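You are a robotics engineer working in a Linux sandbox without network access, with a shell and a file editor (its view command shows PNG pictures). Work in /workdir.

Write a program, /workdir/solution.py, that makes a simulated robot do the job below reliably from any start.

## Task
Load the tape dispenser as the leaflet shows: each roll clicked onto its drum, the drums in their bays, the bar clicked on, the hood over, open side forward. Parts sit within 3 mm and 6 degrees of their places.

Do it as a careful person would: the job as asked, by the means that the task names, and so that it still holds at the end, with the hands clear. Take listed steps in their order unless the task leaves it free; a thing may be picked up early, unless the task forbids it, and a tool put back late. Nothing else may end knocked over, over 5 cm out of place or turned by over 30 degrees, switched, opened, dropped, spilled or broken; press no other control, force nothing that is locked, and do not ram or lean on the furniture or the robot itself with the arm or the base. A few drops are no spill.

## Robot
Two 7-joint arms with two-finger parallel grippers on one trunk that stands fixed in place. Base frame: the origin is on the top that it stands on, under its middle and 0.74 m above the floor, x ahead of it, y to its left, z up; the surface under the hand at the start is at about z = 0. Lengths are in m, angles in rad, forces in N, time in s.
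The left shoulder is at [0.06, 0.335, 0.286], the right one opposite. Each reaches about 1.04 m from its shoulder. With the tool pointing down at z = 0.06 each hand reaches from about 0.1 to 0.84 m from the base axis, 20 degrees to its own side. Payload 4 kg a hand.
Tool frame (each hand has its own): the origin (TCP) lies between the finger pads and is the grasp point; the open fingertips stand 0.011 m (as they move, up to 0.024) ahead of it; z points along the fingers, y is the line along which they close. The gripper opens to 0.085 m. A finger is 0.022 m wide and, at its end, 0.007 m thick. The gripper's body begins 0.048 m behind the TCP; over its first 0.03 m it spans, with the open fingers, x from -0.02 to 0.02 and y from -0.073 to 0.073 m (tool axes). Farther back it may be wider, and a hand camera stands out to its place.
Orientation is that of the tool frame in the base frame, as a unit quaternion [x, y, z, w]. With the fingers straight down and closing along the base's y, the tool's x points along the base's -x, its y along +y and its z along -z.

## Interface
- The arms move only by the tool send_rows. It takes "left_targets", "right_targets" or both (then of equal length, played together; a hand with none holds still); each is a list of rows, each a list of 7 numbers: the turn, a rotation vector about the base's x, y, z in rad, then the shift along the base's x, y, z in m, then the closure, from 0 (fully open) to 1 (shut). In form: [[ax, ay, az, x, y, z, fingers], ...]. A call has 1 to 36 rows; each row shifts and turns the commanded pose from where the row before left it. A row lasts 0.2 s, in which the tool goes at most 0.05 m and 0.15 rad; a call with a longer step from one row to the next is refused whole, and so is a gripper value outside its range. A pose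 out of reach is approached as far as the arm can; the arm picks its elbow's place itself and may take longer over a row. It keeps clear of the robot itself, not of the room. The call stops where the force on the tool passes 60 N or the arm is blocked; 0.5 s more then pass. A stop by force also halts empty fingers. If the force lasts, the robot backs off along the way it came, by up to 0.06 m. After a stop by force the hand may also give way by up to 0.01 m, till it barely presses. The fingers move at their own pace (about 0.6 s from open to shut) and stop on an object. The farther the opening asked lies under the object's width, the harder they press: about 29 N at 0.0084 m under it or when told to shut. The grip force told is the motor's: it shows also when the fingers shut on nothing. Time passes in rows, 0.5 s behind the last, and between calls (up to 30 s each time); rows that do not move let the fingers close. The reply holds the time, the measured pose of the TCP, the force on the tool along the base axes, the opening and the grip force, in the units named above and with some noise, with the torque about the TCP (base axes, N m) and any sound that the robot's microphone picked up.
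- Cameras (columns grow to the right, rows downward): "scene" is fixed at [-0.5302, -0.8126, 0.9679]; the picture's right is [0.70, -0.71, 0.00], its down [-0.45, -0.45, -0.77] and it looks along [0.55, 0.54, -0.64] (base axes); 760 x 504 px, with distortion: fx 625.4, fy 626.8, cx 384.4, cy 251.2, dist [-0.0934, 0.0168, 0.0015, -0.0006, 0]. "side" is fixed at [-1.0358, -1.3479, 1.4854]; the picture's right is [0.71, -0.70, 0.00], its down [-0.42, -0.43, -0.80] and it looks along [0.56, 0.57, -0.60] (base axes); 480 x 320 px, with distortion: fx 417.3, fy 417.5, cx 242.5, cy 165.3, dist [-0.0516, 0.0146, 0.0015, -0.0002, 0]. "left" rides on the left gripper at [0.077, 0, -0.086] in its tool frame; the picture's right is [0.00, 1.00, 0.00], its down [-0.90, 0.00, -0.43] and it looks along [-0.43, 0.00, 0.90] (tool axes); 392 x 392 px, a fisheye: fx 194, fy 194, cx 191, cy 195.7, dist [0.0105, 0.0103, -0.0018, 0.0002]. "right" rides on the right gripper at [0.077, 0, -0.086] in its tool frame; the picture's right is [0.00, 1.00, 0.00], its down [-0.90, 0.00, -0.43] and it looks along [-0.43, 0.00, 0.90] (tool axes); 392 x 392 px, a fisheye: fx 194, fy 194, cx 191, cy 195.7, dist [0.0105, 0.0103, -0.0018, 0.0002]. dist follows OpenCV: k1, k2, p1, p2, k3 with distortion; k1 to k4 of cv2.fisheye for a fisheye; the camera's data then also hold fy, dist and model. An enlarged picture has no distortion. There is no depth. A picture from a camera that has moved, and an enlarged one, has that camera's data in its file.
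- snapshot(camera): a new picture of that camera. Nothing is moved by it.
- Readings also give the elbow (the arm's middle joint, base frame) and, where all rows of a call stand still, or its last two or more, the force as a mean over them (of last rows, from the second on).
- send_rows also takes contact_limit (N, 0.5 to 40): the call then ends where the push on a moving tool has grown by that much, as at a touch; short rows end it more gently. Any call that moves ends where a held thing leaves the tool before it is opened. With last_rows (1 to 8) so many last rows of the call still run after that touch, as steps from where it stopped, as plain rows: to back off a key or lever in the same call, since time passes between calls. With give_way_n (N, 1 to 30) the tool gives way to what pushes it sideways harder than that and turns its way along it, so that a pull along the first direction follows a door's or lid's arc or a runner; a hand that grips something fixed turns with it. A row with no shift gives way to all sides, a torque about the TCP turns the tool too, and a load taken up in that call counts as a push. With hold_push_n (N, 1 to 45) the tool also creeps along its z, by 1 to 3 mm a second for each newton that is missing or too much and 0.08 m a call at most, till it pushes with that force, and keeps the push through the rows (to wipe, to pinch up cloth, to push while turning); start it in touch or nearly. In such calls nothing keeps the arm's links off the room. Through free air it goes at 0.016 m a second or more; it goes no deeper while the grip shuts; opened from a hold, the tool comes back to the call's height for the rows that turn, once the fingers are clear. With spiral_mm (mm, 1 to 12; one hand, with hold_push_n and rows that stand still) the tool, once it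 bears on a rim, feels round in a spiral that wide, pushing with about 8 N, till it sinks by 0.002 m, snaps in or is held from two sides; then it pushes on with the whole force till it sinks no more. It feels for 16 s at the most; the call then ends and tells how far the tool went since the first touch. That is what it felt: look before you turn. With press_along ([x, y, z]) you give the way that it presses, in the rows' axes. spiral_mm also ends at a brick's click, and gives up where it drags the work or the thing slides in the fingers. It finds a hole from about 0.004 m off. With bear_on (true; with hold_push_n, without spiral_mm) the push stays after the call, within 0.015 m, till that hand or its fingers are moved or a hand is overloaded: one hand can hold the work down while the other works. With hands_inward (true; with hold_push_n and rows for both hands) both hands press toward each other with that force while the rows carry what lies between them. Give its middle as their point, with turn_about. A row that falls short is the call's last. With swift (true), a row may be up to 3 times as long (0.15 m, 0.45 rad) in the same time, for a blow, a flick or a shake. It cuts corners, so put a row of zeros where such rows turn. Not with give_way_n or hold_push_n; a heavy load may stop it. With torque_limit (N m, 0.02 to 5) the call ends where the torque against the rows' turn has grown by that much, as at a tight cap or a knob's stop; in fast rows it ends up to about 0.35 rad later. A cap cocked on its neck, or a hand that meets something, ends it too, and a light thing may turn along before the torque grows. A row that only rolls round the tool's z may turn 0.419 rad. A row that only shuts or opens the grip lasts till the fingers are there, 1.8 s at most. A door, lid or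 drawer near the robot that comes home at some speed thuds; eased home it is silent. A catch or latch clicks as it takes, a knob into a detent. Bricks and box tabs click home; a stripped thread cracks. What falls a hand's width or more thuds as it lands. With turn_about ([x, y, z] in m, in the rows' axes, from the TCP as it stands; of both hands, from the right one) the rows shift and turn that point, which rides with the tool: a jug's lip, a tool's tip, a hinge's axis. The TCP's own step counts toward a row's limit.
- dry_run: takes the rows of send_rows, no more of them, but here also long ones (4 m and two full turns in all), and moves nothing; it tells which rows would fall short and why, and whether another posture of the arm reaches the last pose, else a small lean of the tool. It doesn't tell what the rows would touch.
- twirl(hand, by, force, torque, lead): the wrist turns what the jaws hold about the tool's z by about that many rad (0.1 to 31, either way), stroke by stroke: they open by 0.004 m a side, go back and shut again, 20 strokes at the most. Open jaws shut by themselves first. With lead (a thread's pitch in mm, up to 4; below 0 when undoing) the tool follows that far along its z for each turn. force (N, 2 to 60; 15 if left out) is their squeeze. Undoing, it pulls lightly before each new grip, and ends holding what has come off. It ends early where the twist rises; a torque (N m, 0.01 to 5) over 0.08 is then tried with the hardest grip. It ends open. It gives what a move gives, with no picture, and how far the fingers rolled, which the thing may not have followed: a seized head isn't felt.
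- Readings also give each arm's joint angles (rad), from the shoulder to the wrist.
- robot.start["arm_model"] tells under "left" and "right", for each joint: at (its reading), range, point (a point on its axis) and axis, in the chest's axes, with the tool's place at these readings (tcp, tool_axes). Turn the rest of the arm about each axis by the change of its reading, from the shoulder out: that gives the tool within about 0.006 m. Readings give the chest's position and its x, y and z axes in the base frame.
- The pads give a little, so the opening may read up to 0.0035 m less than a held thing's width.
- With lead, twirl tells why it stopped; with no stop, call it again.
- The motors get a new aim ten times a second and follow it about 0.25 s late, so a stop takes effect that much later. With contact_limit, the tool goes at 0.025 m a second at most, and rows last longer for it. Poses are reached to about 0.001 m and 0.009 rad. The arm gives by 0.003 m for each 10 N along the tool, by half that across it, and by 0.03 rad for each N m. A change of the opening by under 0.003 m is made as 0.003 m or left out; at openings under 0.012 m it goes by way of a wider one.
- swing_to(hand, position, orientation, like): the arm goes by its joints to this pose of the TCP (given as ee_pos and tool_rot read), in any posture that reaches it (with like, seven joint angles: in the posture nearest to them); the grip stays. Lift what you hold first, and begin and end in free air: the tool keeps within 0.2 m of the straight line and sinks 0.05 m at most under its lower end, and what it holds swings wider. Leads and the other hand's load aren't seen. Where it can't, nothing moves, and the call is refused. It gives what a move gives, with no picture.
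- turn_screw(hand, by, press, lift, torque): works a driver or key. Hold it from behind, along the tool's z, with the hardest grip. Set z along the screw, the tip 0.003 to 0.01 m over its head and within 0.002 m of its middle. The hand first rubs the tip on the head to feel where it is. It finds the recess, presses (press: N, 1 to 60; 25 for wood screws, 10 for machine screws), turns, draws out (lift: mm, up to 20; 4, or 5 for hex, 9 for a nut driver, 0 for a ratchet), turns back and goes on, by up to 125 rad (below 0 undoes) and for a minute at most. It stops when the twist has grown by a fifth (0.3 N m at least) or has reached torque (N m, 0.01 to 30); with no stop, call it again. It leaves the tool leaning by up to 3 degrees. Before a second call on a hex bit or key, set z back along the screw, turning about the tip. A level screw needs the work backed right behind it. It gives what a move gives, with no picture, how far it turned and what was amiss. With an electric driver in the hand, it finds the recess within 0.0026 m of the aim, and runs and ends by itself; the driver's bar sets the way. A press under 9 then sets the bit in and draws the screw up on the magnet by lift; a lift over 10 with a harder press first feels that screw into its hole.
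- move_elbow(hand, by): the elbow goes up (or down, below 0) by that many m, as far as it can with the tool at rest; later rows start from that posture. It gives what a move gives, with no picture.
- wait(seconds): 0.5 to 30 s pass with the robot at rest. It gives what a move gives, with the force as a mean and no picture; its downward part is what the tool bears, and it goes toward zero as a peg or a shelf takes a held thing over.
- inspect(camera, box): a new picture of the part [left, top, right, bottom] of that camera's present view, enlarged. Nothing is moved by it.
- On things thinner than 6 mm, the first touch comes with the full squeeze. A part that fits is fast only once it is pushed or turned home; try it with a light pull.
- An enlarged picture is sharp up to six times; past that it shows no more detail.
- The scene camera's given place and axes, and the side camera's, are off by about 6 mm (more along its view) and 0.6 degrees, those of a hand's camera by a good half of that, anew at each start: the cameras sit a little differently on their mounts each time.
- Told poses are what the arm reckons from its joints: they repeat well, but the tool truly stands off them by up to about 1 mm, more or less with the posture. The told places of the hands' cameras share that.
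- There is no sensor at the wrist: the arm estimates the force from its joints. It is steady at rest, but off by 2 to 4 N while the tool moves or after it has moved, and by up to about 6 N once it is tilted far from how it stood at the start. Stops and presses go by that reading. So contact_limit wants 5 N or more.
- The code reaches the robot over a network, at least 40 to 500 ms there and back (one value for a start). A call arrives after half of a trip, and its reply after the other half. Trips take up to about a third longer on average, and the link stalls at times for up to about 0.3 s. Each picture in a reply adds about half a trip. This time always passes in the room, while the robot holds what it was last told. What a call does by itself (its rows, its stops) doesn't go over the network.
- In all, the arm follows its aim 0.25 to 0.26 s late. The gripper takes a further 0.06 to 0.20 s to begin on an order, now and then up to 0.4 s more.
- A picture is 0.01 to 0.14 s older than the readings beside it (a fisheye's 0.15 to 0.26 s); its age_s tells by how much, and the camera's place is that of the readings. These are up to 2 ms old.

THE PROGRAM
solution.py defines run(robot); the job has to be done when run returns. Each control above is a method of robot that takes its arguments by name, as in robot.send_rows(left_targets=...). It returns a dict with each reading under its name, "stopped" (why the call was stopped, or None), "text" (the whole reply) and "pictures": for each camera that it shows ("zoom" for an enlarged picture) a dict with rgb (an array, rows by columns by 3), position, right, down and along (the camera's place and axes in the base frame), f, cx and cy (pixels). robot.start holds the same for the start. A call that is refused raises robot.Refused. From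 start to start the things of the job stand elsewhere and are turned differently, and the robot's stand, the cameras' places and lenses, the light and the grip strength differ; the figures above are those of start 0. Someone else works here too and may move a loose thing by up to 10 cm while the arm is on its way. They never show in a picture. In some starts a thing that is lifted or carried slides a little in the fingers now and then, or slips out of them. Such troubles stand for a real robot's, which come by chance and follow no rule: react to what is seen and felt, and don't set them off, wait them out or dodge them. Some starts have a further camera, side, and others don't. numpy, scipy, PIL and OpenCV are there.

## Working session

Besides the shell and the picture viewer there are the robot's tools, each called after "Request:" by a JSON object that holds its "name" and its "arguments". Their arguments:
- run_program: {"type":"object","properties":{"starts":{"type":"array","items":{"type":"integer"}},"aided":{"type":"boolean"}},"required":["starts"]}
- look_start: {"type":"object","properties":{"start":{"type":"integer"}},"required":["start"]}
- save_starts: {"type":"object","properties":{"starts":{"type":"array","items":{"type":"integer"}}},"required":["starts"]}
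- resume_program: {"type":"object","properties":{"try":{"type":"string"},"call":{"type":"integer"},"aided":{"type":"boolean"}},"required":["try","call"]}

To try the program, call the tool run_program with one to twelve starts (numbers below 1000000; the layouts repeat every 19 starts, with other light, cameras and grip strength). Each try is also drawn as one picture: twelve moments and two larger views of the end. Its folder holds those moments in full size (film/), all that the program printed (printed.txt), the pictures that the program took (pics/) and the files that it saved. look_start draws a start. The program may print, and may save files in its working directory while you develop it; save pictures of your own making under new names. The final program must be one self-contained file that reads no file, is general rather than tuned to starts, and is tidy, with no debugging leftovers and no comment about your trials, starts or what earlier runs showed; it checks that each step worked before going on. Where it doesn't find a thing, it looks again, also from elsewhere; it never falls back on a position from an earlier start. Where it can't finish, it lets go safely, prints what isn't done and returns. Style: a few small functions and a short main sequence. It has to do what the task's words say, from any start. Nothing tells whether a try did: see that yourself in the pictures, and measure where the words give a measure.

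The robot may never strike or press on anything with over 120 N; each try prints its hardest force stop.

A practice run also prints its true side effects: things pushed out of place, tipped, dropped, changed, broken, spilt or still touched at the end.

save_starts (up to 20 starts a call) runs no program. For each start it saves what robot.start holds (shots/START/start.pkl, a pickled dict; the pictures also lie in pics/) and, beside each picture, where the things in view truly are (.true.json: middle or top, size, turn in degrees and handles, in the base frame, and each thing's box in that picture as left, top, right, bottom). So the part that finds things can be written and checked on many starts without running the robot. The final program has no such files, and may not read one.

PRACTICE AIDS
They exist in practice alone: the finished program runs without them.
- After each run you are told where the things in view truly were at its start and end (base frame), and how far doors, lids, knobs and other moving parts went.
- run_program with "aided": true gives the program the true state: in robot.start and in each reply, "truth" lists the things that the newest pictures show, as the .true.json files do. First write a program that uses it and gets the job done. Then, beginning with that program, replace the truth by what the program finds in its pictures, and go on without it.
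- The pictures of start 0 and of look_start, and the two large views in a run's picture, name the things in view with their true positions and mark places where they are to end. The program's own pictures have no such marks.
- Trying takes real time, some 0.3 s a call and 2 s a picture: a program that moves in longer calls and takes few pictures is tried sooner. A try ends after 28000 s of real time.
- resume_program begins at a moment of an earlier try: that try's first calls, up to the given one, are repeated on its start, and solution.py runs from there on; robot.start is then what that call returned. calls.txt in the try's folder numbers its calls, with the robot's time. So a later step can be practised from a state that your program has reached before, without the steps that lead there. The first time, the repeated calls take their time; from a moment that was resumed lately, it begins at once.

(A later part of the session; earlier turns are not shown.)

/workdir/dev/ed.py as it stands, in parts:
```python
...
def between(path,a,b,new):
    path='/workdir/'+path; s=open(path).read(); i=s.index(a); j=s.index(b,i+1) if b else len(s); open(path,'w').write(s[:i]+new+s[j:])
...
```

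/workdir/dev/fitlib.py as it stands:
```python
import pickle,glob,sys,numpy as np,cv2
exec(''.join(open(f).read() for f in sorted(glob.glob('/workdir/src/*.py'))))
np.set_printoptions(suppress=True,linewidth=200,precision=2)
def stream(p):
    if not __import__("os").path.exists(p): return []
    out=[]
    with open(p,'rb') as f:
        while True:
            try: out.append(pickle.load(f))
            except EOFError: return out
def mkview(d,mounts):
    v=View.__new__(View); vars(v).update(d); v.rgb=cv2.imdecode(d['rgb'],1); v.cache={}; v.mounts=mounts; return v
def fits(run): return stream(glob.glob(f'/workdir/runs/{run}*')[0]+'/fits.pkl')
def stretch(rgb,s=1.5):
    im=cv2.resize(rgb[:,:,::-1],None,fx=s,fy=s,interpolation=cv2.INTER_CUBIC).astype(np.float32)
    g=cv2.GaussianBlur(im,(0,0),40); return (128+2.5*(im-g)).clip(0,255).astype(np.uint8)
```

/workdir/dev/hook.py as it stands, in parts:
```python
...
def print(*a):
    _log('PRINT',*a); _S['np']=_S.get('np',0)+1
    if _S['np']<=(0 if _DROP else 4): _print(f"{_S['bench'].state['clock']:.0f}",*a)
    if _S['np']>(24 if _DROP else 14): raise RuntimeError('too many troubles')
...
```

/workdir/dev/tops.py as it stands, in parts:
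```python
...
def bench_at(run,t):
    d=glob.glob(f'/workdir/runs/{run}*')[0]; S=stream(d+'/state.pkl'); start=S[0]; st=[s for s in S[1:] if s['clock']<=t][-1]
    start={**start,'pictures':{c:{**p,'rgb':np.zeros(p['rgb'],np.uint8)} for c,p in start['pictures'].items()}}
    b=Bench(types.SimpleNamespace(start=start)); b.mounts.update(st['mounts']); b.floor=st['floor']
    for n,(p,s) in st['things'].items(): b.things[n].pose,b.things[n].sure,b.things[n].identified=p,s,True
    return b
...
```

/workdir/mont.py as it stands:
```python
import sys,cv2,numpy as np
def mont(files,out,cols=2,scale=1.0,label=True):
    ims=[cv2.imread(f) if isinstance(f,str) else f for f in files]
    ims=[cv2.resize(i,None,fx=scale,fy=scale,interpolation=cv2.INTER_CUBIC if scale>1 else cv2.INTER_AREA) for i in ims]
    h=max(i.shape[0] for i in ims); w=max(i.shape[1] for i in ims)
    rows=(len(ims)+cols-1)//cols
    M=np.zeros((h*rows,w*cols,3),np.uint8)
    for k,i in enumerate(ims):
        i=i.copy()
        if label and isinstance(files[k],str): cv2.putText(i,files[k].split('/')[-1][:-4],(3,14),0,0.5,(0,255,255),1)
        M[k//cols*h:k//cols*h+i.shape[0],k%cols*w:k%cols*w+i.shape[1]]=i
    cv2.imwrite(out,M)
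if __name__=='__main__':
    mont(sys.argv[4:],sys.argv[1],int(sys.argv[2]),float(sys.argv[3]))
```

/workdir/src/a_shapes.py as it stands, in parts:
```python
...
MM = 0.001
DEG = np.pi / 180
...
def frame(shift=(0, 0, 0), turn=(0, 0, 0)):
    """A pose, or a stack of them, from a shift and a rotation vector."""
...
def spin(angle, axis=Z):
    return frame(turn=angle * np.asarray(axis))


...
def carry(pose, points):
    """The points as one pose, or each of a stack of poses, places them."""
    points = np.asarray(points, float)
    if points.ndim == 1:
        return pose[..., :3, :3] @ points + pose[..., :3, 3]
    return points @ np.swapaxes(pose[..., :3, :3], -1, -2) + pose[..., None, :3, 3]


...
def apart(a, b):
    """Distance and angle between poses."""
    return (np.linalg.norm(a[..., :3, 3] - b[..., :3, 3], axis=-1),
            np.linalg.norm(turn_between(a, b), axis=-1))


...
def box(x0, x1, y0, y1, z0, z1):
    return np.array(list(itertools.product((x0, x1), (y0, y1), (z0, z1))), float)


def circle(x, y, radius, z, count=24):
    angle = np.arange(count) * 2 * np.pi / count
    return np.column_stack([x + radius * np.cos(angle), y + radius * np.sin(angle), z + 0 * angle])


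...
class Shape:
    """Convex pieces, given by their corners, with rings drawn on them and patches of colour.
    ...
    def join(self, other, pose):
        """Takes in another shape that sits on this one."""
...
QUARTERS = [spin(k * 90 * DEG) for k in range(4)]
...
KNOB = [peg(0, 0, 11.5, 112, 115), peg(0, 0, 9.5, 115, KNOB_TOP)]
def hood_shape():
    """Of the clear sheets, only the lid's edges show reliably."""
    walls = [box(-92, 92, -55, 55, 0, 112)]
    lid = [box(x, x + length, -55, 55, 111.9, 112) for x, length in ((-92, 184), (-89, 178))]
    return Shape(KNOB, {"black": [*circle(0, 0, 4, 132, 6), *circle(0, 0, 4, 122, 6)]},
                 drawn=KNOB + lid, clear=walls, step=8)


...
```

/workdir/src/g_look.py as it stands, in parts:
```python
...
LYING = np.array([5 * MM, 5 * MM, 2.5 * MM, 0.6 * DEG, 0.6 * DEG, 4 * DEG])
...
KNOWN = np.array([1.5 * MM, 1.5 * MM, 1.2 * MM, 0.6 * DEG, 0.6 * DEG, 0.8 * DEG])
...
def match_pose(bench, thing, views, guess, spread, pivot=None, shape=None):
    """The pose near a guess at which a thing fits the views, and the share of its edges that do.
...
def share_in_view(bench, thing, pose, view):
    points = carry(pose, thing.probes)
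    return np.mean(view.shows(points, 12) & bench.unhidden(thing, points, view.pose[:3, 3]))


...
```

```bash
cd /workdir; cat src/c_vision.py src/d_search.py
```

```text
# ---------------------------------------------------------------- pictures

def camera_pose(picture):
    axes = np.column_stack([picture["right"], picture["down"], picture["along"]])
    return frame(picture["position"], Rotation.from_matrix(axes).as_rotvec())


class View:
    """A picture with its camera, and the balls of the robot that may be in the way."""

    def __init__(self, picture, camera, mounts, body):
        self.rgb, self.camera, self.mounts = picture["rgb"], camera, mounts
        self.told = camera_pose(picture)
        self.focal = np.array([picture["f"], picture.get("fy", picture["f"])])
        self.middle = np.array([picture["cx"], picture["cy"]])
        self.model, self.lens = picture.get("model"), picture.get("dist")
        self.size = np.array(self.rgb.shape[1::-1])
        self.body = body[np.linalg.norm(body[:, :3] - picture["position"], axis=1) > body[:, 3] + 0.02]
        self.cache = {}

    @property
    def pose(self):
        return self.told @ self.mounts[self.camera]

    def project(self, points):
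        """Pixels of the points; far outside the picture for those that the lens doesn't take in."""
        pose = self.pose
        local = (points - pose[:3, 3]) @ pose[:3, :3]
        flat = local[..., :2] / np.maximum(local[..., 2:], 1e-6)
        square = np.sum(flat * flat, -1, keepdims=True).clip(1e-12, 9)
        if self.model == "fisheye":
            angle = np.arctan(np.sqrt(square))
            flat = flat * angle * np.polyval([*self.lens[::-1], 1], angle * angle) / np.sqrt(square)
        elif self.model:
            k1, k2, p1, p2, k3 = self.lens
            skew = np.array([p2, p1])
            flat = flat * (np.polyval([k3, k2, k1, 1], square) + 2 * flat @ skew[:, None]) + square * skew
        return np.where(square < 3.5, flat * self.focal + self.middle, -1e4)

    def shows(self, points, margin=3):
        """Which points are in the picture and not behind the robot."""
        pixels = self.project(points)
        shown = np.all((pixels > margin) & (pixels < self.size - 1 - margin), 1)
        eye = self.pose[:3, 3]
        rays, centres = points[shown] - eye, self.body[:, :3] - eye
        along = unit(rays) @ centres.T
        gap = self.body[:, 3] ** 2 - np.sum(centres * centres, 1) + along ** 2
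        front = along - np.sqrt(gap.clip(0)) < np.linalg.norm(rays, axis=1, keepdims=True)
        shown[shown] = ~np.any((gap > 0) & (along > 0) & front, 1)
        return shown

    def edge_field(self, blur):
        """The structure tensor of the picture, with the level of its grain."""
        if blur not in self.cache:
            self.cache[blur] = edge_tensor(self.rgb.astype(np.float32), blur)
        return self.cache[blur]

    def edge_pull(self, width):
        """The directions of the picture's edges, smeared over so many pixels."""
        tensor, grain = self.edge_field(1.2)
        return cv2.GaussianBlur(tensor[..., 1:] / (tensor[..., :1] + 8 * grain), (0, 0), max(0.8, width))

    def scale(self, point):
        """Pixels for each metre at a point."""
        return self.focal[0] / np.linalg.norm(point - self.pose[:3, 3])


def edge_tensor(image, blur):
    """For each pixel the edge's energy and its direction, as cosine and sine of twice the angle."""
    image = cv2.GaussianBlur(image, (0, 0), blur)
    across, down = cv2.Sobel(image, -1, 1, 0), cv2.Sobel(image, -1, 0, 1)
    xx, yy, xy = (cv2.transform(product, np.ones((1, 3), np.float32))
                  for product in (across * across, down * down, across * down))
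    return np.dstack([xx + yy, xx - yy, 2 * xy]), float(np.median((xx + yy)[::3, ::3])) + 1e-6


def sample(image, pixels):
    pixels = pixels.astype(np.float32)
    return cv2.remap(image, pixels[..., 0], pixels[..., 1], cv2.INTER_LINEAR)


def doubled(normals):
    return np.stack([normals[..., 0] ** 2 - normals[..., 1] ** 2, 2 * normals[..., 0] * normals[..., 1]], -1)


# ---------------------------------------------------------------- fitting a model to close views

class Outline:
    """The edges of a model in one view, and how they move there with the model's parameters."""

    def __init__(self, view, edges, place, values):
        self.view = view
        points = place(values, edges[:, 0])
        self.pixels = view.project(points)
        along = unit(view.project(place(values, edges[:, 0] + 0.1 * MM * edges[:, 1])) - self.pixels)
        self.normals = along[:, ::-1] * (1, -1)
        self.rates = np.stack([(view.project(place(values + nudge, edges[:, 0])) - self.pixels) / 1e-5
                               for nudge in 1e-5 * np.eye(len(values))], -1).clip(-1e5, 1e5)
        self.scale = view.scale(points.mean(0))

    def support(self, steps, slack):
        """How well the picture's edges bear out each of many steps of the parameters."""
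        field = self.view.edge_pull(slack * self.scale)
        some = slice(None, None, 1 + len(self.pixels) // 250)
        pixels = self.pixels[some] + np.moveaxis(self.rates[some] @ steps.T, -1, 0)
        return np.sum(sample(field, pixels) * doubled(self.normals[some]), (1, 2)) * some.step

    def match(self, reach):
        """Offset (m) of the nearest like edge across each sample, and the trust in it."""
        tensor, grain = self.view.edge_field(1.0)
        span = max(2.0, round(reach * self.scale))
        offsets = np.arange(-span, span + 0.1, 0.5)
        line = sample(tensor, self.pixels[:, None] + offsets[:, None] * self.normals[:, None])
        response = np.sum(line[..., 1:] * doubled(self.normals)[:, None], -1)
        before, here, after = response[:, :-2], response[:, 1:-1], response[:, 2:]
        trust = (here / (line[:, 1:-1, 0] + 6 * grain) * (here >= before) * (here > after)).clip(0)
        merit = trust * np.exp(-0.7 * (offsets[1:-1] / span) ** 2) * here.clip(1e-9) ** 0.15
        best = np.arange(len(merit)), merit.argmax(1)
        vertex = (before - after)[best] / (before - 2 * here + after)[best].clip(None, -1e-9)
        return (offsets[1:-1][best[1]] + 0.25 * vertex.clip(-1, 1)) / self.scale, trust[best]


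def fit(views, edges_in, place, spread):
    """The parameters that lay a model's edges on those of the pictures, and the share that fits.

    place(values, points) puts model points into the room; spread tells how far each value
    may be from zero. A random search that narrows is followed by robust least squares.
    """
    def outlines(values):
        return [Outline(view, edges, place, values) for view, edges in shown if len(edges) > 5]

    values, cover = np.zeros(len(spread)), np.diag(spread ** 2)
    shown = [(view, edges_in(values, view)) for view in views]
    for slack in (2.0, 1.5, 1.1, 0.8, 0.6, 0.4):
        if not (lines := outlines(values)):
            return values, 0.0
        steps = np.vstack([0 * values, RANDOM.multivariate_normal(0 * values, cover, 1200)])
        merit = sum(line.support(steps, slack * MM) for line in lines)
        merit *= np.exp(-0.02 * np.mean(((values + steps) / spread) ** 2, 1))
        best = steps[np.argsort(-merit)[:24]]
        cover = 1.5 * np.cov(best.T) + 0.08 * cover
        values = values + best[0]
    shown = [(view, edges_in(values, view)) for view in views]
    for reach in (2.0, 1.5, 1.0, 1.0, 0.8):
        if not (lines := outlines(values)):
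            return values, 0.0
        values, share = refine(lines, values, spread, reach)
    return values, share


def refine(lines, values, spread, reach):
    """Moves the outlines onto like edges within so many mm; gives the new values and the share that fits."""
    rates = np.vstack([np.einsum("ni,nij->nj", k.normals, k.rates) / k.scale for k in lines])
    offset, trust = np.hstack([line.match(reach * MM) for line in lines])
    pixel = np.hstack([np.full(len(k.pixels), max(1 / k.scale, 0.3 * MM)) for k in lines])
    step = 0 * values
    for _ in range(5):
        weight = trust ** 2 / (pixel ** 2 * reach + (offset - rates @ step) ** 2) / 8
        step = np.linalg.solve(rates.T @ (rates * weight[:, None]) + np.diag(spread ** -2.0),
                               rates.T @ (weight * offset) - values / spread ** 2)
    return values + step, float(np.mean((trust > 0.4) & (np.abs(offset - rates @ step) < 0.25 * MM + 0.7 * pixel)))


# ---------------------------------------------------------------- searching the table

CELL = 4 * MM
TABLE_AREA = np.array([[-0.3, -1.1], [1.25, 1.1]])
# Red over green, green over blue and brightness, as logarithms against the table: mean, then spread.
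COLOURS = {"teal": ((-0.22, -0.03, -0.45), (0.09, 0.07, 0.45)), "wood": ((0.19, 0.29, 0), (0.07, 0.09, 0.3)),
           "yellow": ((0.2, 0.85, -0.15), (0.12, 0.3, 0.4)), "red": ((0.75, 0.13, -0.4), (0.3, 0.16, 0.45)),
           "blue": ((-0.2, -0.38, -0.3), (0.2, 0.14, 0.4)), "cream": ((0, 0.03, 0.36), (0.06, 0.06, 0.18)),
           "steel": ((-0.02, -0.02, 0.4), (0.06, 0.06, 0.3)), "black": ((0, 0, -1.0), (0.08, 0.08, 0.4))}


def table_tint(view):
    """The picture as logarithms against the colour of the table."""
    spots = np.array(lattice(np.arange(0, 0.7, 0.015), np.arange(-0.6, 0.6, 0.015), 0))
    spots = spots[view.shows(spots)]
    image = np.log(view.rgb.astype(np.float32) + 8)
    seen = sample(image, view.project(spots)[None])[0] if len(spots) > 60 else image[::4, ::4].reshape(-1, 3)
    greys = seen[np.ptp(seen, axis=1) <= np.median(np.ptp(seen, axis=1)) + 0.05]
    return image - np.median(greys, 0)


def likeness(tint, colour):
    mean, spread = map(np.array, COLOURS[colour])
    mix = np.array([[1, -1, 0], [0, 1, -1], [1 / 3] * 3])
    off = cv2.transform(tint, np.c_[mix, -mean] / spread[:, None])
    return cv2.exp(cv2.transform(off * off, np.full((1, 3), -0.5)))


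def unclaimed(view, points):
    """An image that is 0 where these points lie, and 1 elsewhere."""
    pixels = view.project(points).round().astype(int)
    columns, rows = pixels[np.all((pixels >= 0) & (pixels < view.size), 1)].T
    image = np.ones(view.size[::-1], np.float32)
    image[rows, columns] = 0
    return cv2.erode(image, np.ones((5, 5)))


class TopView:
    """Maps of edges and colours at any height over the table, merged from several views.

    Parts of the pictures that show known things, given by points on them, are left out.
    """

    def __init__(self, views, area, known):
        self.views, self.corner = views, area[0]
        self.tints = [table_tint(view) for view in views]
        self.masks = [unclaimed(view, known) for view in views]
        self.coarse = np.ceil((area[1] - area[0]) / (4 * CELL)).astype(int)
        self.layers = {}

    def layer(self, level):
        """The maps at one height, in per cent."""
        if level not in self.layers:
            xs, ys = (self.corner[k] + (4 * np.arange(self.coarse[k]) + 1.5) * CELL for k in (0, 1))
            points = np.array(lattice(xs, ys, level * CELL))
            total, weights = 0, 0.05
            for view, tint, mask in zip(self.views, self.tints, self.masks):
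                rays = view.pose[:3, 3] - points
                blur = np.linalg.norm(rays, axis=1) / view.focal[0] / unit(rays)[:, 2].clip(0.05) ** 0.5
                weight = view.shows(points) / (1 + (blur / CELL) ** 4) * (1 if view.camera in SIDES else 0.25)
                pixels = self.refined(view.project(points))
                weight = self.refined(cv2.erode(weight.reshape(self.coarse), None)) * sample(mask, pixels)
                total = total + weight[..., None] * self.features(sample(tint, pixels))
                weights = weights + weight
            self.layers[level] = np.moveaxis(100 * total / weights[..., None], -1, 0).round().astype(np.int8, order="C")
        return self.layers[level]

    def refined(self, coarse):
        return cv2.resize(coarse.reshape(*self.coarse, -1).astype(np.float32), None, fx=4, fy=4)

    @staticmethod
    def features(image):
        tensor, _ = edge_tensor(image, 0.6)
        edges = cv2.GaussianBlur(tensor[..., 1:] / (tensor[..., :1] + 0.08), (0, 0), 0.7)
        return cv2.merge([edges] + [likeness(image, colour) for colour in COLOURS])

    def gathered(self, points, channel, weights):
        """For every place on the table, the weighted sum of a map at these offsets from it."""
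        total = np.zeros(4 * self.coarse, np.float32)
        for (i, j, level), weight in zip(np.round(points / CELL).astype(int), weights):
            rows, columns = (np.s_[max(0, -k):max(0, n - max(0, k))] for k, n in zip((i, j), total.shape))
            source = self.layer(level)[channel][max(0, i):, max(0, j):]
            target = total[rows, columns]
            target += np.float32(weight / 100) * source[:target.shape[0], :target.shape[1]]
        return total

    def scores(self, shape, pose):
        edges = shape.visible(carry(inverse(pose), 5 * Z + 0.01 * X))
        edges = edges[np.abs(edges[:, 1] @ pose[2, :3]) < 0.5]
        edges = edges[np.linspace(0, len(edges) - 1, 70).astype(int)]
        places, normals = carry(pose, edges[:, 0]), unit(edges[:, 1] @ pose[:2, :3].T) * (1, -1)
        outline = sum(self.gathered(places, k, doubled(normals)[:, k] / len(edges)) for k in (0, 1))
        tones = [self.gathered(carry(pose, points), 2 + list(COLOURS).index(colour), [1 / len(points)] * len(points))
                 for colour, points in shape.paint.items()]
        return outline.clip(0) * np.prod(tones, 0) ** (1 / len(tones))

    def candidates(self, shape, rests, count=6):
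        """The likeliest poses of a shape, with their scores."""
        step = min(0.3, 1.6 * CELL / np.linalg.norm(shape.skin[:, :2], axis=1).max())
        poses = [spin(yaw) @ rest for rest, turn in rests
                 for yaw in np.linspace(0, turn, int(turn / step) + 1, endpoint=False)]
        poses = [frame(-carry(pose, shape.skin.mean(0)) * (1, 1, 0)) @ pose for pose in poses]
        best, which = np.zeros(4 * self.coarse, np.float32), np.zeros(4 * self.coarse, int)
        for k, pose in enumerate(poses):
            score = self.scores(shape, pose)
            which[score > best] = k
            best = np.maximum(best, score)
        peaks = np.argwhere((best == cv2.dilate(best, np.ones((15, 15)))) & (best > 0.004))
        peaks = sorted(map(tuple, peaks), key=lambda peak: -best[peak])[:count]
        return [(float(best[p]), frame([*self.corner + np.array(p) * CELL, 0]) @ poses[which[p]]) for p in peaks]


def resemblance(shape, view, tint, poses, slack):
    """For each of many poses, how well a shape's edges and colours suit a view, given some slack."""
    width = slack * view.scale(carry(poses, shape.skin.mean(0)).mean(0))
    edges = shape.creases[RANDOM.choice(len(shape.creases), 90)]
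    pixels = view.project(carry(poses, edges[:, 0]))
    along = unit(view.project(carry(poses, edges[:, 0] + MM * edges[:, 1])) - pixels)
    outline = -np.sum(sample(view.edge_pull(width), pixels) * doubled(along), -1).mean(1)
    tones = [sample(cv2.GaussianBlur(likeness(tint, colour), (0, 0), width), view.project(carry(poses, points))).mean(1)
             for colour, points in shape.paint.items()]
    return np.log(outline.clip(0) + 0.05) + np.mean(np.log(np.array(tones) + 0.05), 0)


def rummage(shape, views, poses):
    """Lets many rough poses of a shape creep to what the views show, and gives the few best."""
    tints, middle = [table_tint(view) for view in views], frame(shape.skin.mean(0))
    size = np.linalg.norm(shape.skin - middle[:3, 3], axis=1).max()
    for kept, slack in ((600, 5), (300, 5), (200, 4), (120, 3.5), (80, 3), (50, 2.5), (30, 2), (16, 1.5), (8, 1)):
        steps = RANDOM.normal(size=(2, len(poses), max(1, 3000 // len(poses)), 3)) * slack * MM
        steps[:, :, 0] = 0
        tried = poses[:, None] @ middle @ frame(steps[0], 1.5 * steps[1] / size) @ inverse(middle)
        merit = sum(resemblance(shape, view, tint, tried.reshape(-1, 4, 4), slack * MM)
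                    for view, tint in zip(views, tints)).reshape(len(poses), -1)
        best = np.argsort(-merit.max(1))[:kept]
        poses = tried[best, merit.argmax(1)[best]]
    return poses
```

```bash
cd /workdir; d=runs/063_start132; python3 mont.py view/m.png 4 0.55 $d/f162.jpg $d/f161.jpg $d/f210.jpg $d/f212.jpg $d/f214.jpg $d/f299.jpg $d/f301.jpg $d/f303.jpg $d/f327.jpg $d/f329.jpg $d/f331.jpg $d/f333.jpg
```

```text
(no output)
```

View /workdir/view/m.png

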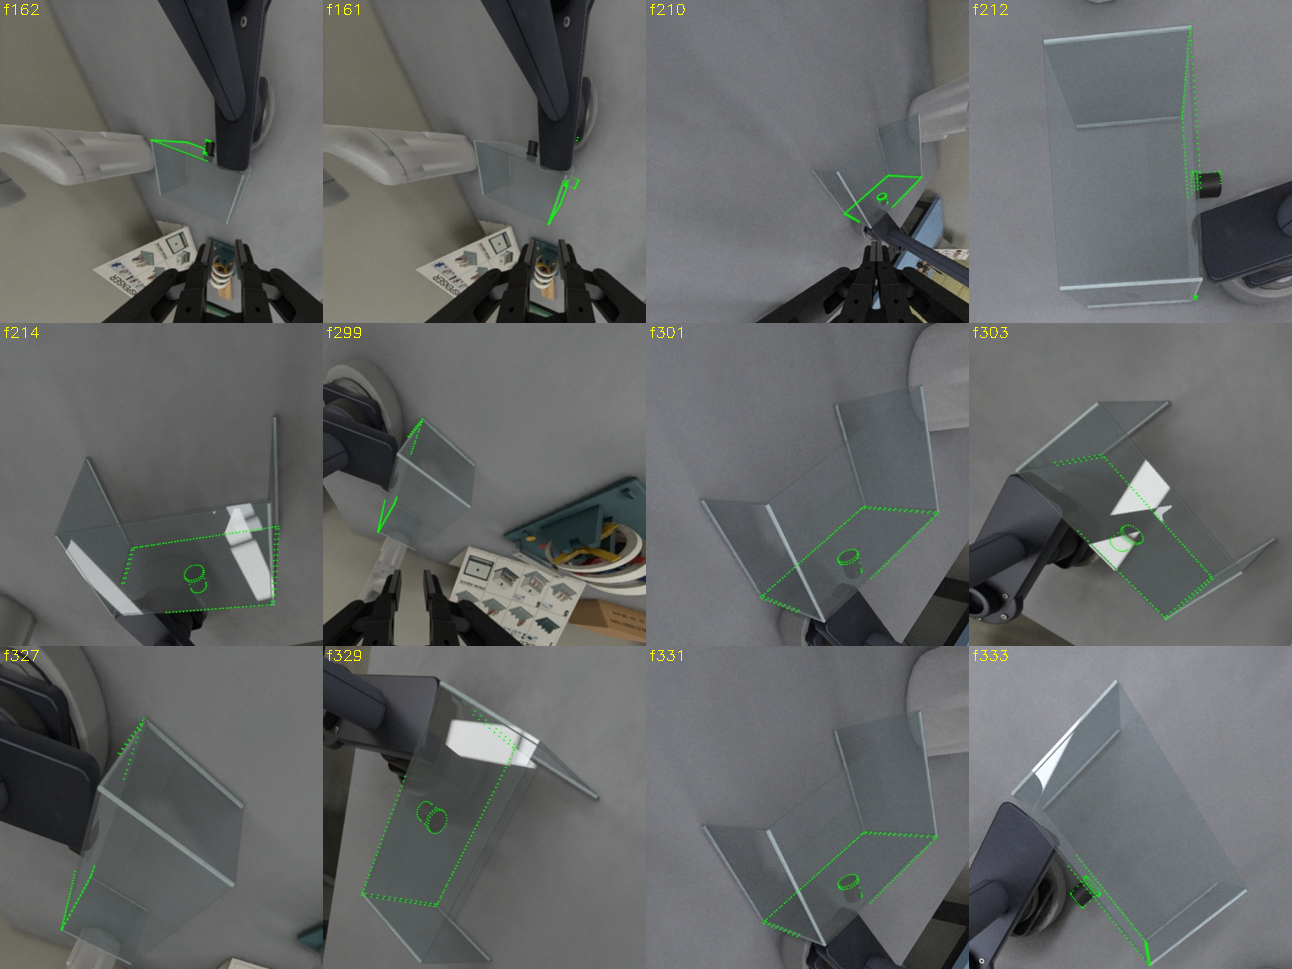

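```bash
cd /workdir; cat > dev/topple.py <<'EOF'
exec(open('/workdir/dev/tops.py').read())
def truepose(t,like):
    # toppled hood from truth: centre, yaw of its x axis; both knob directions -> choose by like
    best=None
    for s in (90,-90):
        for flip in (0,1):
            R=spin(t['yaw']*DEG)@spin(s*DEG,X)@QUARTERS[2*flip]
            P=frame(np.array(t['centre'])-carry(R,np.array([0,0,0.0675])))@R
            d=apart(P,like)[1]
            if best is None or d<best[0]: best=(d,P)
    return best[1]
RUNS=['059_start111','059_start118','060_start111','062_start120','062_start121','062_start123','062_start124','062_start125','062_start126','062_start127','063_start132']
def load():
    out=[]
    for run in RUNS:
        try: F=[f for f in fits(run) if f['name']=='hood' and not f['rival'] and f['truth'] and abs(f['truth']['tilt']-90)<2 and f['pivot'] is None and f['truth']['centre'][2]<0.06]
        except Exception as e: print(run,e); continue
        groups={}
        for f in F: groups.setdefault(tuple(np.round(f['truth']['centre'][:2],2)),[]).append(f)
        for c,G in groups.items():
            good=[f for f in G if np.linalg.norm(carry(f['pose'],np.array([0,0,0.0675]))-f['truth']['centre'])<0.005 and abs(f['pose'][2,2])<0.1]
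            out.append((run,c,G,max(good,key=lambda f:f['share'])['pose'] if good else None))
    return out
if __name__=='__main__':
    for run,c,G,P in load(): print(run,c,len(G),P is not None, {k:v for k,v in G[0]['truth'].items() if k in('yaw','tilt')})
EOF
python3 dev/topple.py; python3 -c "
import json;print([t for t in json.load(open('/workdir/shots/1003/pics/000_scene.true.json')) if 'hood' in str(t)][:1] if isinstance(json.load(open('/workdir/shots/1003/pics/000_scene.true.json')),list) else list(json.load(open('/workdir/shots/1003/pics/000_scene.true.json')).keys()))"; sed -n 86,150p src/a_shapes.py; nproc
```

```text
059_start111 (np.float64(0.34), np.float64(-0.59)) 150 False {'yaw': -7.0, 'tilt': 90}
059_start118 (np.float64(0.49), np.float64(-0.38)) 150 False {'yaw': -11.0, 'tilt': 90}
060_start111 (np.float64(0.34), np.float64(-0.59)) 54 True {'yaw': -7.0, 'tilt': 90}
062_start123 (np.float64(0.51), np.float64(-0.11)) 221 False {'yaw': -84.0, 'tilt': 90}
062_start125 (np.float64(0.45), np.float64(0.06)) 40 True {'yaw': -12.0, 'tilt': 90}
062_start126 (np.float64(0.49), np.float64(-0.13)) 41 True {'yaw': -105.0, 'tilt': 90}
062_start127 (np.float64(0.24), np.float64(-0.28)) 80 False {'yaw': -60.0, 'tilt': 90}
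063_start132 (np.float64(0.1), np.float64(-0.08)) 224 True {'yaw': -105.0, 'tilt': 90}
['time_s', 'things']

# ---------------------------------------------------------------- solid models (sizes in mm)

def box(x0, x1, y0, y1, z0, z1):
    return np.array(list(itertools.product((x0, x1), (y0, y1), (z0, z1))), float)


def circle(x, y, radius, z, count=24):
    angle = np.arange(count) * 2 * np.pi / count
    return np.column_stack([x + radius * np.cos(angle), y + radius * np.sin(angle), z + 0 * angle])


def peg(x, y, radius, z0, z1, top=None, count=24):
    return np.vstack([circle(x, y, radius, z0, count), circle(x, y, top or radius, z1, count)])


def slab(x0, x1, outline):
    """An outline in y and z, drawn out along x."""
    return np.array([(x, y, z) for x in (x0, x1) for y, z in outline], float)


def ring_edges(x, y, radius, z):
    points = circle(x, y, radius, z, max(12, int(2 * radius)))
    out = unit(points - (x, y, z))
    return np.stack([points * MM, np.cross(Z, out), 0 * out + Z, out], 1)


def hull_edges(hull, step):
    """Samples along the edges: place, direction and the normals of the two faces."""
    samples = []
    for face, (corners, neighbours) in enumerate(zip(hull.simplices, hull.neighbors)):
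        for k, other in enumerate(neighbours):
            n1, n2 = hull.equations[[face, other], :3]
            if face < other and n1 @ n2 < 0.9999:
                a, b = hull.points[np.delete(corners, k)]
                count = max(1, round(np.linalg.norm(b - a) / step))
                samples += [(a + (b - a) * (i + 0.5) / count, unit(b - a), n1, n2) for i in range(count)]
    return np.array(samples)


def hull_skin(hull, step=4 * MM):
    samples = []
    for a, b, c in hull.points[hull.simplices]:
        count = int(max(np.linalg.norm([b - a, c - a, c - b], axis=1)) / step) + 1
        u, v = np.nonzero(np.add.outer(np.arange(count + 1), np.arange(count + 1)) <= count)
        samples.append(a + np.outer(u / count, b - a) + np.outer(v / count, c - a))
    return np.vstack(samples)


def thinned(points, step):
    """Indices of one point for each cell of a grid."""
    return np.unique(np.floor(points / step + 0.37), axis=0, return_index=True)[1]


def inside(solids, points):
    return np.any([np.all(points @ s[:, :3].T + s[:, 3] < 0, 1) for s in solids], 0)


def hidden(solids, points, eye):
    """Which points have one of the convex solids between them and the eye."""
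    covered = np.zeros(len(points), bool)
    for planes in solids:
        height = points @ planes[:, :3].T + planes[:, 3] + 0.3 * MM
        rise = (eye - points) @ planes[:, :3].T
        cross = -height / np.where(np.abs(rise) < 1e-12, 1e-12, rise)
2
```

```bash
cd /workdir; cat > dev/topple2.py <<'EOF'
exec(open('/workdir/dev/topple.py').read().split("if __name__")[0])
import itertools
def variants():
    walls=[box(-92,92,-55,55,0,112)]
    paint={"black": [*circle(0, 0, 4, 132, 6), *circle(0, 0, 4, 122, 6)]}
    lid = [box(x, x + length, -55, 55, 111.9, 112) for x, length in ((-92, 184), (-89, 178))]
    def mk(d): return Shape(KNOB,paint,drawn=d,clear=walls,step=8)
    sides=[box(x,x+3,-55,55,0,112) for x in(-92,89)]
    return {'old':mk(KNOB+lid),'sides':mk(KNOB+sides),'sides+lid':mk(KNOB+sides+lid[:1]),'box':mk(KNOB+walls)}
V=variants(); KN=Shape(KNOB,{},step=4)
MID=np.array([0,0,0.0675])
def cases():
  for run,c,G,P in load():
    b=bench_at(run,1e9); hood=b.things['hood']
    sets={}
    for f in G:
        key=tuple(np.round(v['told'][:3,3],3).tobytes() for v in f['views'])
        sets.setdefault(key,[]).append(f)
    t=G[0]['truth']
    opts=[]
    for s in (90,-90):
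        R=spin(t['yaw']*DEG)@spin(s*DEG,X); opts.append(frame(np.array(t['centre'])-carry(R,MID))@R)
    S=[fs for fs in sets.values() if len(fs[0]['views'])>=3]
    def setup(fs):
        for n,p in fs[0]['things'].items(): b.things[n].pose=p
        return [mkview(v,fs[0]['mounts']) for v in fs[0]['views']]
    sc=[sum(match_pose(b,hood,setup(fs),o,LYING,shape=V['sides'])[1]+match_pose(b,hood,setup(fs),o,KNOWN,shape=KN)[1] for fs in S[:3]) for o in opts]
    yield run,b,hood,S,setup,opts[int(np.argmax(sc))],opts[int(np.argmin(sc))],sc
if __name__=='__main__':
  for run,b,hood,S,setup,P,Q,sc in cases():
    print(run,np.round(sc,2),len(S))
    for fs in S[:5]:
        views=setup(fs); seen=max(share_in_view(b,hood,P,v) for v in views)
        false=[Q]
        for f in sorted(fs,key=lambda f:-f['share']):
            if all(apart(f['pose'],q)[0]>0.02 for q in [P]+false) and len(false)<4: false.append(f['pose'])
        row=[]
        for n,sh in V.items():
            p,s=match_pose(b,hood,views,P,LYING,shape=sh)
            fl=[match_pose(b,hood,views,q,LYING,shape=sh) for q in false]
            row.append(f"{n} {s:.2f}/{fl[0][1]:.2f}/{max([x[1] for x in fl[1:]],default=0):.2f} e{np.linalg.norm(carry(p,MID)-carry(P,MID))/MM:.1f}")
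        print('  ',len(views),'wide' if views[0].model else 'zoom',f'{seen:.1f}',' | '.join(row),f"knob {match_pose(b,hood,views,P,KNOWN,shape=KN)[1]:.2f}/{match_pose(b,hood,views,Q,KNOWN,shape=KN)[1]:.2f}",flush=True)
EOF
time python3 dev/topple2.py
```

```text
059_start111 [2.88 0.9 ] 15
   3 zoom 0.7 old 0.54/0.28/0.21 e2.0 | sides 0.56/0.30/0.14 e3.8 | sides+lid 0.54/0.21/0.15 e2.8 | box 0.40/0.18/0.17 e2.6 knob 0.77/0.04
   3 zoom 1.0 old 0.43/0.28/0.23 e2.8 | sides 0.58/0.43/0.11 e2.5 | sides+lid 0.50/0.41/0.14 e2.6 | box 0.47/0.31/0.13 e2.5 knob 0.55/0.00
   3 zoom 0.7 old 0.11/0.08/0.13 e0.3 | sides 0.43/0.14/0.08 e1.3 | sides+lid 0.35/0.11/0.11 e1.3 | box 0.29/0.11/0.08 e1.5 knob 0.00/0.00
   3 zoom 0.0 old 0.00/0.00/0.34 e0.0 | sides 0.00/0.00/0.12 e0.0 | sides+lid 0.00/0.00/0.20 e0.0 | box 0.00/0.00/0.15 e0.0 knob 0.00/0.00
   3 zoom 0.3 old 0.74/0.23/0.49 e4.4 | sides 0.55/0.35/0.17 e3.6 | sides+lid 0.64/0.36/0.29 e4.5 | box 0.59/0.29/0.24 e4.1 knob 0.70/0.00
059_start118 [2.46 0.94] 15
   3 zoom 0.4 old 0.00/0.15/0.23 e28.9 | sides 0.43/0.22/0.12 e6.1 | sides+lid 0.36/0.24/0.19 e6.1 | box 0.24/0.04/0.12 e5.8 knob 0.00/0.00
   3 zoom 1.0 old 0.78/0.29/0.50 e2.9 | sides 0.59/0.24/0.14 e2.9 | sides+lid 0.66/0.19/0.29 e3.1 | box 0.61/0.13/0.21 e4.3 knob 0.75/0.12
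   3 zoom 0.3 old 0.12/0.10/0.25 e0.3 | sides 0.67/0.23/0.21 e2.1 | sides+lid 0.67/0.15/0.23 e2.1 | box 0.42/0.16/0.17 e2.1 knob 0.00/0.14
   3 zoom 0.5 old 0.78/0.00/0.30 e1.4 | sides 0.50/0.17/0.12 e2.1 | sides+lid 0.62/0.14/0.19 e1.7 | box 0.55/0.09/0.15 e1.5 knob 0.76/0.00
   3 zoom 0.6 old 0.65/0.10/0.35 e1.7 | sides 0.49/0.19/0.08 e2.5 | sides+lid 0.53/0.14/0.18 e2.5 | box 0.48/0.19/0.17 e2.2 knob 0.85/0.00
060_start111 [1.01 0.47] 5
   3 zoom 0.2 old 0.82/0.15/0.30 e5.4 | sides 0.50/0.17/0.07 e4.4 | sides+lid 0.60/0.15/0.15 e5.1 | box 0.65/0.12/0.10 e4.8 knob 0.19/0.00
   3 zoom 0.1 old 0.13/0.33/0.42 e2.6 | sides 0.21/0.21/0.15 e0.1 | sides+lid 0.05/0.08/0.22 e1.5 | box 0.00/0.09/0.22 e0.6 knob 0.00/0.00
   3 zoom 0.4 old 0.28/0.31/0.15 e1.1 | sides 0.00/0.19/0.08 e0.0 | sides+lid 0.14/0.16/0.10 e0.6 | box 0.14/0.16/0.09 e0.0 knob 0.00/0.00
   3 zoom 0.7 old 0.33/0.33/0.37 e2.0 | sides 0.28/0.22/0.11 e0.3 | sides+lid 0.29/0.26/0.18 e1.2 | box 0.35/0.22/0.17 e1.8 knob 0.47/0.15
   3 zoom 1.0 old 0.49/0.34/0.00 e2.8 | sides 0.53/0.41/0.00 e1.9 | sides+lid 0.53/0.39/0.00 e1.9 | box 0.49/0.40/0.00 e2.0 knob 0.59/0.04
062_start123 [0.53 1.57] 26
   3 zoom 0.1 old 0.00/0.64/0.22 e0.0 | sides 0.60/0.26/0.12 e2.0 | sides+lid 0.60/0.48/0.14 e2.0 | box 0.88/0.16/0.15 e2.1 knob 0.00/0.00
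   3 zoom 0.2 old 0.33/0.46/0.16 e0.3 | sides 0.49/0.10/0.09 e2.8 | sides+lid 0.43/0.24/0.11 e2.7 | box 0.69/0.06/0.11 e2.3 knob 0.00/0.00
   3 zoom 0.5 old 0.48/0.11/0.24 e1.8 | sides 0.46/0.14/0.11 e1.1 | sides+lid 0.45/0.11/0.15 e1.2 | box 0.62/0.10/0.11 e1.1 knob 0.00/0.01
   3 zoom 0.5 old 0.69/0.32/0.21 e3.2 | sides 0.33/0.25/0.15 e0.4 | sides+lid 0.33/0.28/0.15 e0.4 | box 0.44/0.24/0.14 e2.6 knob 0.00/0.00
   3 zoom 0.6 old 0.15/0.52/0.21 e1.1 | sides 0.71/0.29/0.11 e1.1 | sides+lid 0.68/0.54/0.16 e1.1 | box 0.65/0.40/0.13 e2.8 knob 0.00/0.03
062_start125 [1.2  3.02] 3
   3 zoom 1.0 old 0.41/0.26/0.16 e2.0 | sides 0.50/0.36/0.11 e2.2 | sides+lid 0.45/0.38/0.11 e2.2 | box 0.40/0.28/0.12 e1.2 knob 0.41/0.00
   3 zoom 1.0 old 0.42/0.36/0.20 e2.0 | sides 0.45/0.34/0.11 e2.0 | sides+lid 0.43/0.36/0.12 e1.7 | box 0.39/0.33/0.13 e2.1 knob 0.48/0.05
   3 zoom 1.0 old 0.53/0.43/0.00 e3.5 | sides 0.56/0.41/0.00 e2.1 | sides+lid 0.55/0.45/0.00 e2.1 | box 0.55/0.44/0.00 e2.7 knob 0.62/0.04
062_start126 [0.73 2.39] 3
   3 zoom 0.0 old 0.00/0.00/0.13 e0.0 | sides 0.00/0.00/0.11 e0.0 | sides+lid 0.00/0.00/0.10 e0.0 | box 0.00/0.00/0.08 e0.0 knob 0.00/0.00
   3 zoom 0.8 old 0.65/0.24/0.19 e2.0 | sides 0.47/0.20/0.15 e1.7 | sides+lid 0.51/0.29/0.15 e1.5 | box 0.56/0.20/0.13 e1.7 knob 0.75/0.03
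   3 zoom 1.0 old 0.55/0.31/0.00 e2.2 | sides 0.56/0.43/0.00 e0.8 | sides+lid 0.52/0.45/0.00 e1.6 | box 0.51/0.41/0.00 e1.3 knob 0.60/0.01
062_start127 [2.21 0.93] 8
   3 zoom 0.3 old 0.54/0.03/0.26 e0.9 | sides 0.53/0.13/0.15 e4.8 | sides+lid 0.53/0.09/0.15 e4.8 | box 0.38/0.13/0.15 e5.4 knob 0.00/0.08
   3 zoom 0.7 old 0.50/0.35/0.31 e1.3 | sides 0.43/0.25/0.22 e1.6 | sides+lid 0.42/0.26/0.26 e2.2 | box 0.44/0.22/0.20 e2.7 knob 0.50/0.19
   3 zoom 0.6 old 0.48/0.16/0.34 e4.7 | sides 0.56/0.26/0.12 e2.5 | sides+lid 0.52/0.23/0.17 e2.9 | box 0.40/0.27/0.20 e4.7 knob 0.19/0.05
   3 zoom 0.5 old 0.44/0.26/0.25 e3.2 | sides 0.54/0.21/0.17 e2.6 | sides+lid 0.52/0.36/0.15 e3.0 | box 0.46/0.16/0.16 e4.4 knob 0.20/0.13
   3 zoom 0.9 old 0.37/0.13/0.19 e2.6 | sides 0.48/0.40/0.08 e2.1 | sides+lid 0.45/0.43/0.12 e1.9 | box 0.45/0.40/0.10 e2.7 knob 0.36/0.09
063_start132 [2.71 1.08] 37
   6 wide 1.0 old 0.37/0.28/0.53 e0.6 | sides 0.45/0.34/0.18 e1.6 | sides+lid 0.41/0.34/0.30 e1.4 | box 0.41/0.31/0.22 e2.9 knob 0.47/0.06
   3 zoom 0.9 old 0.38/0.22/0.56 e1.4 | sides 0.49/0.27/0.11 e1.7 | sides+lid 0.46/0.36/0.25 e1.6 | box 0.43/0.28/0.15 e0.9 knob 0.39/0.00
   3 zoom 1.0 old 0.40/0.34/0.54 e1.5 | sides 0.50/0.41/0.20 e1.7 | sides+lid 0.48/0.37/0.34 e1.4 | box 0.42/0.34/0.25 e1.0 knob 0.41/0.00
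   3 zoom 0.9 old 0.34/0.30/0.41 e1.6 | sides 0.47/0.36/0.10 e1.7 | sides+lid 0.44/0.39/0.19 e1.6 | box 0.37/0.28/0.17 e1.7 knob 0.33/0.00
   7 wide 0.9 old 0.41/0.28/0.41 e2.8 | sides 0.36/0.29/0.21 e3.1 | sides+lid 0.38/0.32/0.23 e0.8 | box 0.38/0.29/0.21 e1.8 knob 0.34/0.05
real	1m51.666s
user	1m53.366s
sys	0m4.355s
```

```bash
cd /workdir; cp -r src dev/src_v3; python3 - <<'EOF'
exec(open('/workdir/dev/ed.py').read())
between(A,"def hood_shape():","def board_shape","""def hood_shape(toppled=False):
    \"\"\"Of the clear sheets, only some edges show reliably: the lid's, or if it has toppled the side walls'.\"\"\"
    lid = [box(x, x + length, -55, 55, 111.9, 112) for x, length in ((-92, 184), (-89, 178))]
    sides = [box(x, x + 3, -55, 55, 0, 112) for x in (-92, 89)]
    return Shape(KNOB, {"black": [*circle(0, 0, 4, 132, 6), *circle(0, 0, 4, 122, 6)]},
                 drawn=KNOB + (sides if toppled else lid), clear=[box(-92, 92, -55, 55, 0, 112)], step=8)


""")
EOF
sed -n 268,290p src/a_shapes.py; cat dev/ed.py; cat dev/hoodrun.py
```

```text
                 rings=[(x, 0, 3.6, z) for x in (-POST_X, POST_X) for z in (-6, 6)])


KNOB = [peg(0, 0, 11.5, 112, 115), peg(0, 0, 9.5, 115, KNOB_TOP)]


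def hood_shape(toppled=False):
    """Of the clear sheets, only some edges show reliably: the lid's, or if it has toppled the side walls'."""
    lid = [box(x, x + length, -55, 55, 111.9, 112) for x, length in ((-92, 184), (-89, 178))]
    sides = [box(x, x + 3, -55, 55, 0, 112) for x in (-92, 89)]
    return Shape(KNOB, {"black": [*circle(0, 0, 4, 132, 6), *circle(0, 0, 4, 122, 6)]},
                 drawn=KNOB + (sides if toppled else lid), clear=[box(-92, 92, -55, 55, 0, 112)], step=8)


def board_shape():
    paint = {"wood": lattice((-140, -70, -35, 35, 70, 140), (-36, -18, 18, 36), PLATE_Z)}
    return Shape([box(-150, 150, -48, 48, 0, PLATE_Z)], paint,
                 rings=[(x, 0, 5.3, PLATE_Z) for x in HOLES_X], step=5)


def leaflet_shape():
    sheet = [(x, -96 + 148 * k, 265 * k) for x in range(-180, 181, 40) for k in (0.12, 0.36, 0.6, 0.84)]
    return Shape([slab(-210, 210, ((-96, 0), (52, 266), (96, 0)))], {"cream": sheet}, step=10)
def sub(path,old,new,count=1):
    path='/workdir/'+path; s=open(path).read(); assert old in s,(path,old); open(path,'w').write(s.replace(old,new,count))
def between(path,a,b,new):
    path='/workdir/'+path; s=open(path).read(); i=s.index(a); j=s.index(b,i+1) if b else len(s); open(path,'w').write(s[:i]+new+s[j:])
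A,B,C,D,E,F,G,H='src/a_shapes.py src/b_arm.py src/c_vision.py src/d_search.py src/e_things.py src/f_hand.py src/g_look.py src/h_job.py'.split(); K='dev/hook.py'

_pick0=pick
def pick(bench,thing,goal):
    up=thing.pose[2,2]>0.9
    if not up: _S['toppled']=1
    _pick0(bench,thing,goal)
    if thing.kind=='hood' and up and not _S.get('toppled') and _S.get('nd',0)<2:
        _S['nd']=_S.get('nd',0)+1; h=next(h for h in bench.hands if h.load); felt=h.felt
        a=_R.choice([-1,1])*_R.uniform(12,25)*DEG; p=frame(h.pose[:3,3])
        h.move(p@spin(a,thing.pose[:3,0])@inverse(p)@h.pose)
        _log('DROP hood',a/DEG); h.felt=felt
        bench.state.update(bench.robot.send_rows(**{h.side+'_targets':[[0]*6+[.5]]*3+[[0]*6+[1]]*4})); h.check_load()
def _run(robot):
    b=Bench(robot); insist(b,get_bearings); insist(b,survey); fit_hood(b); clear_hands(b)
```

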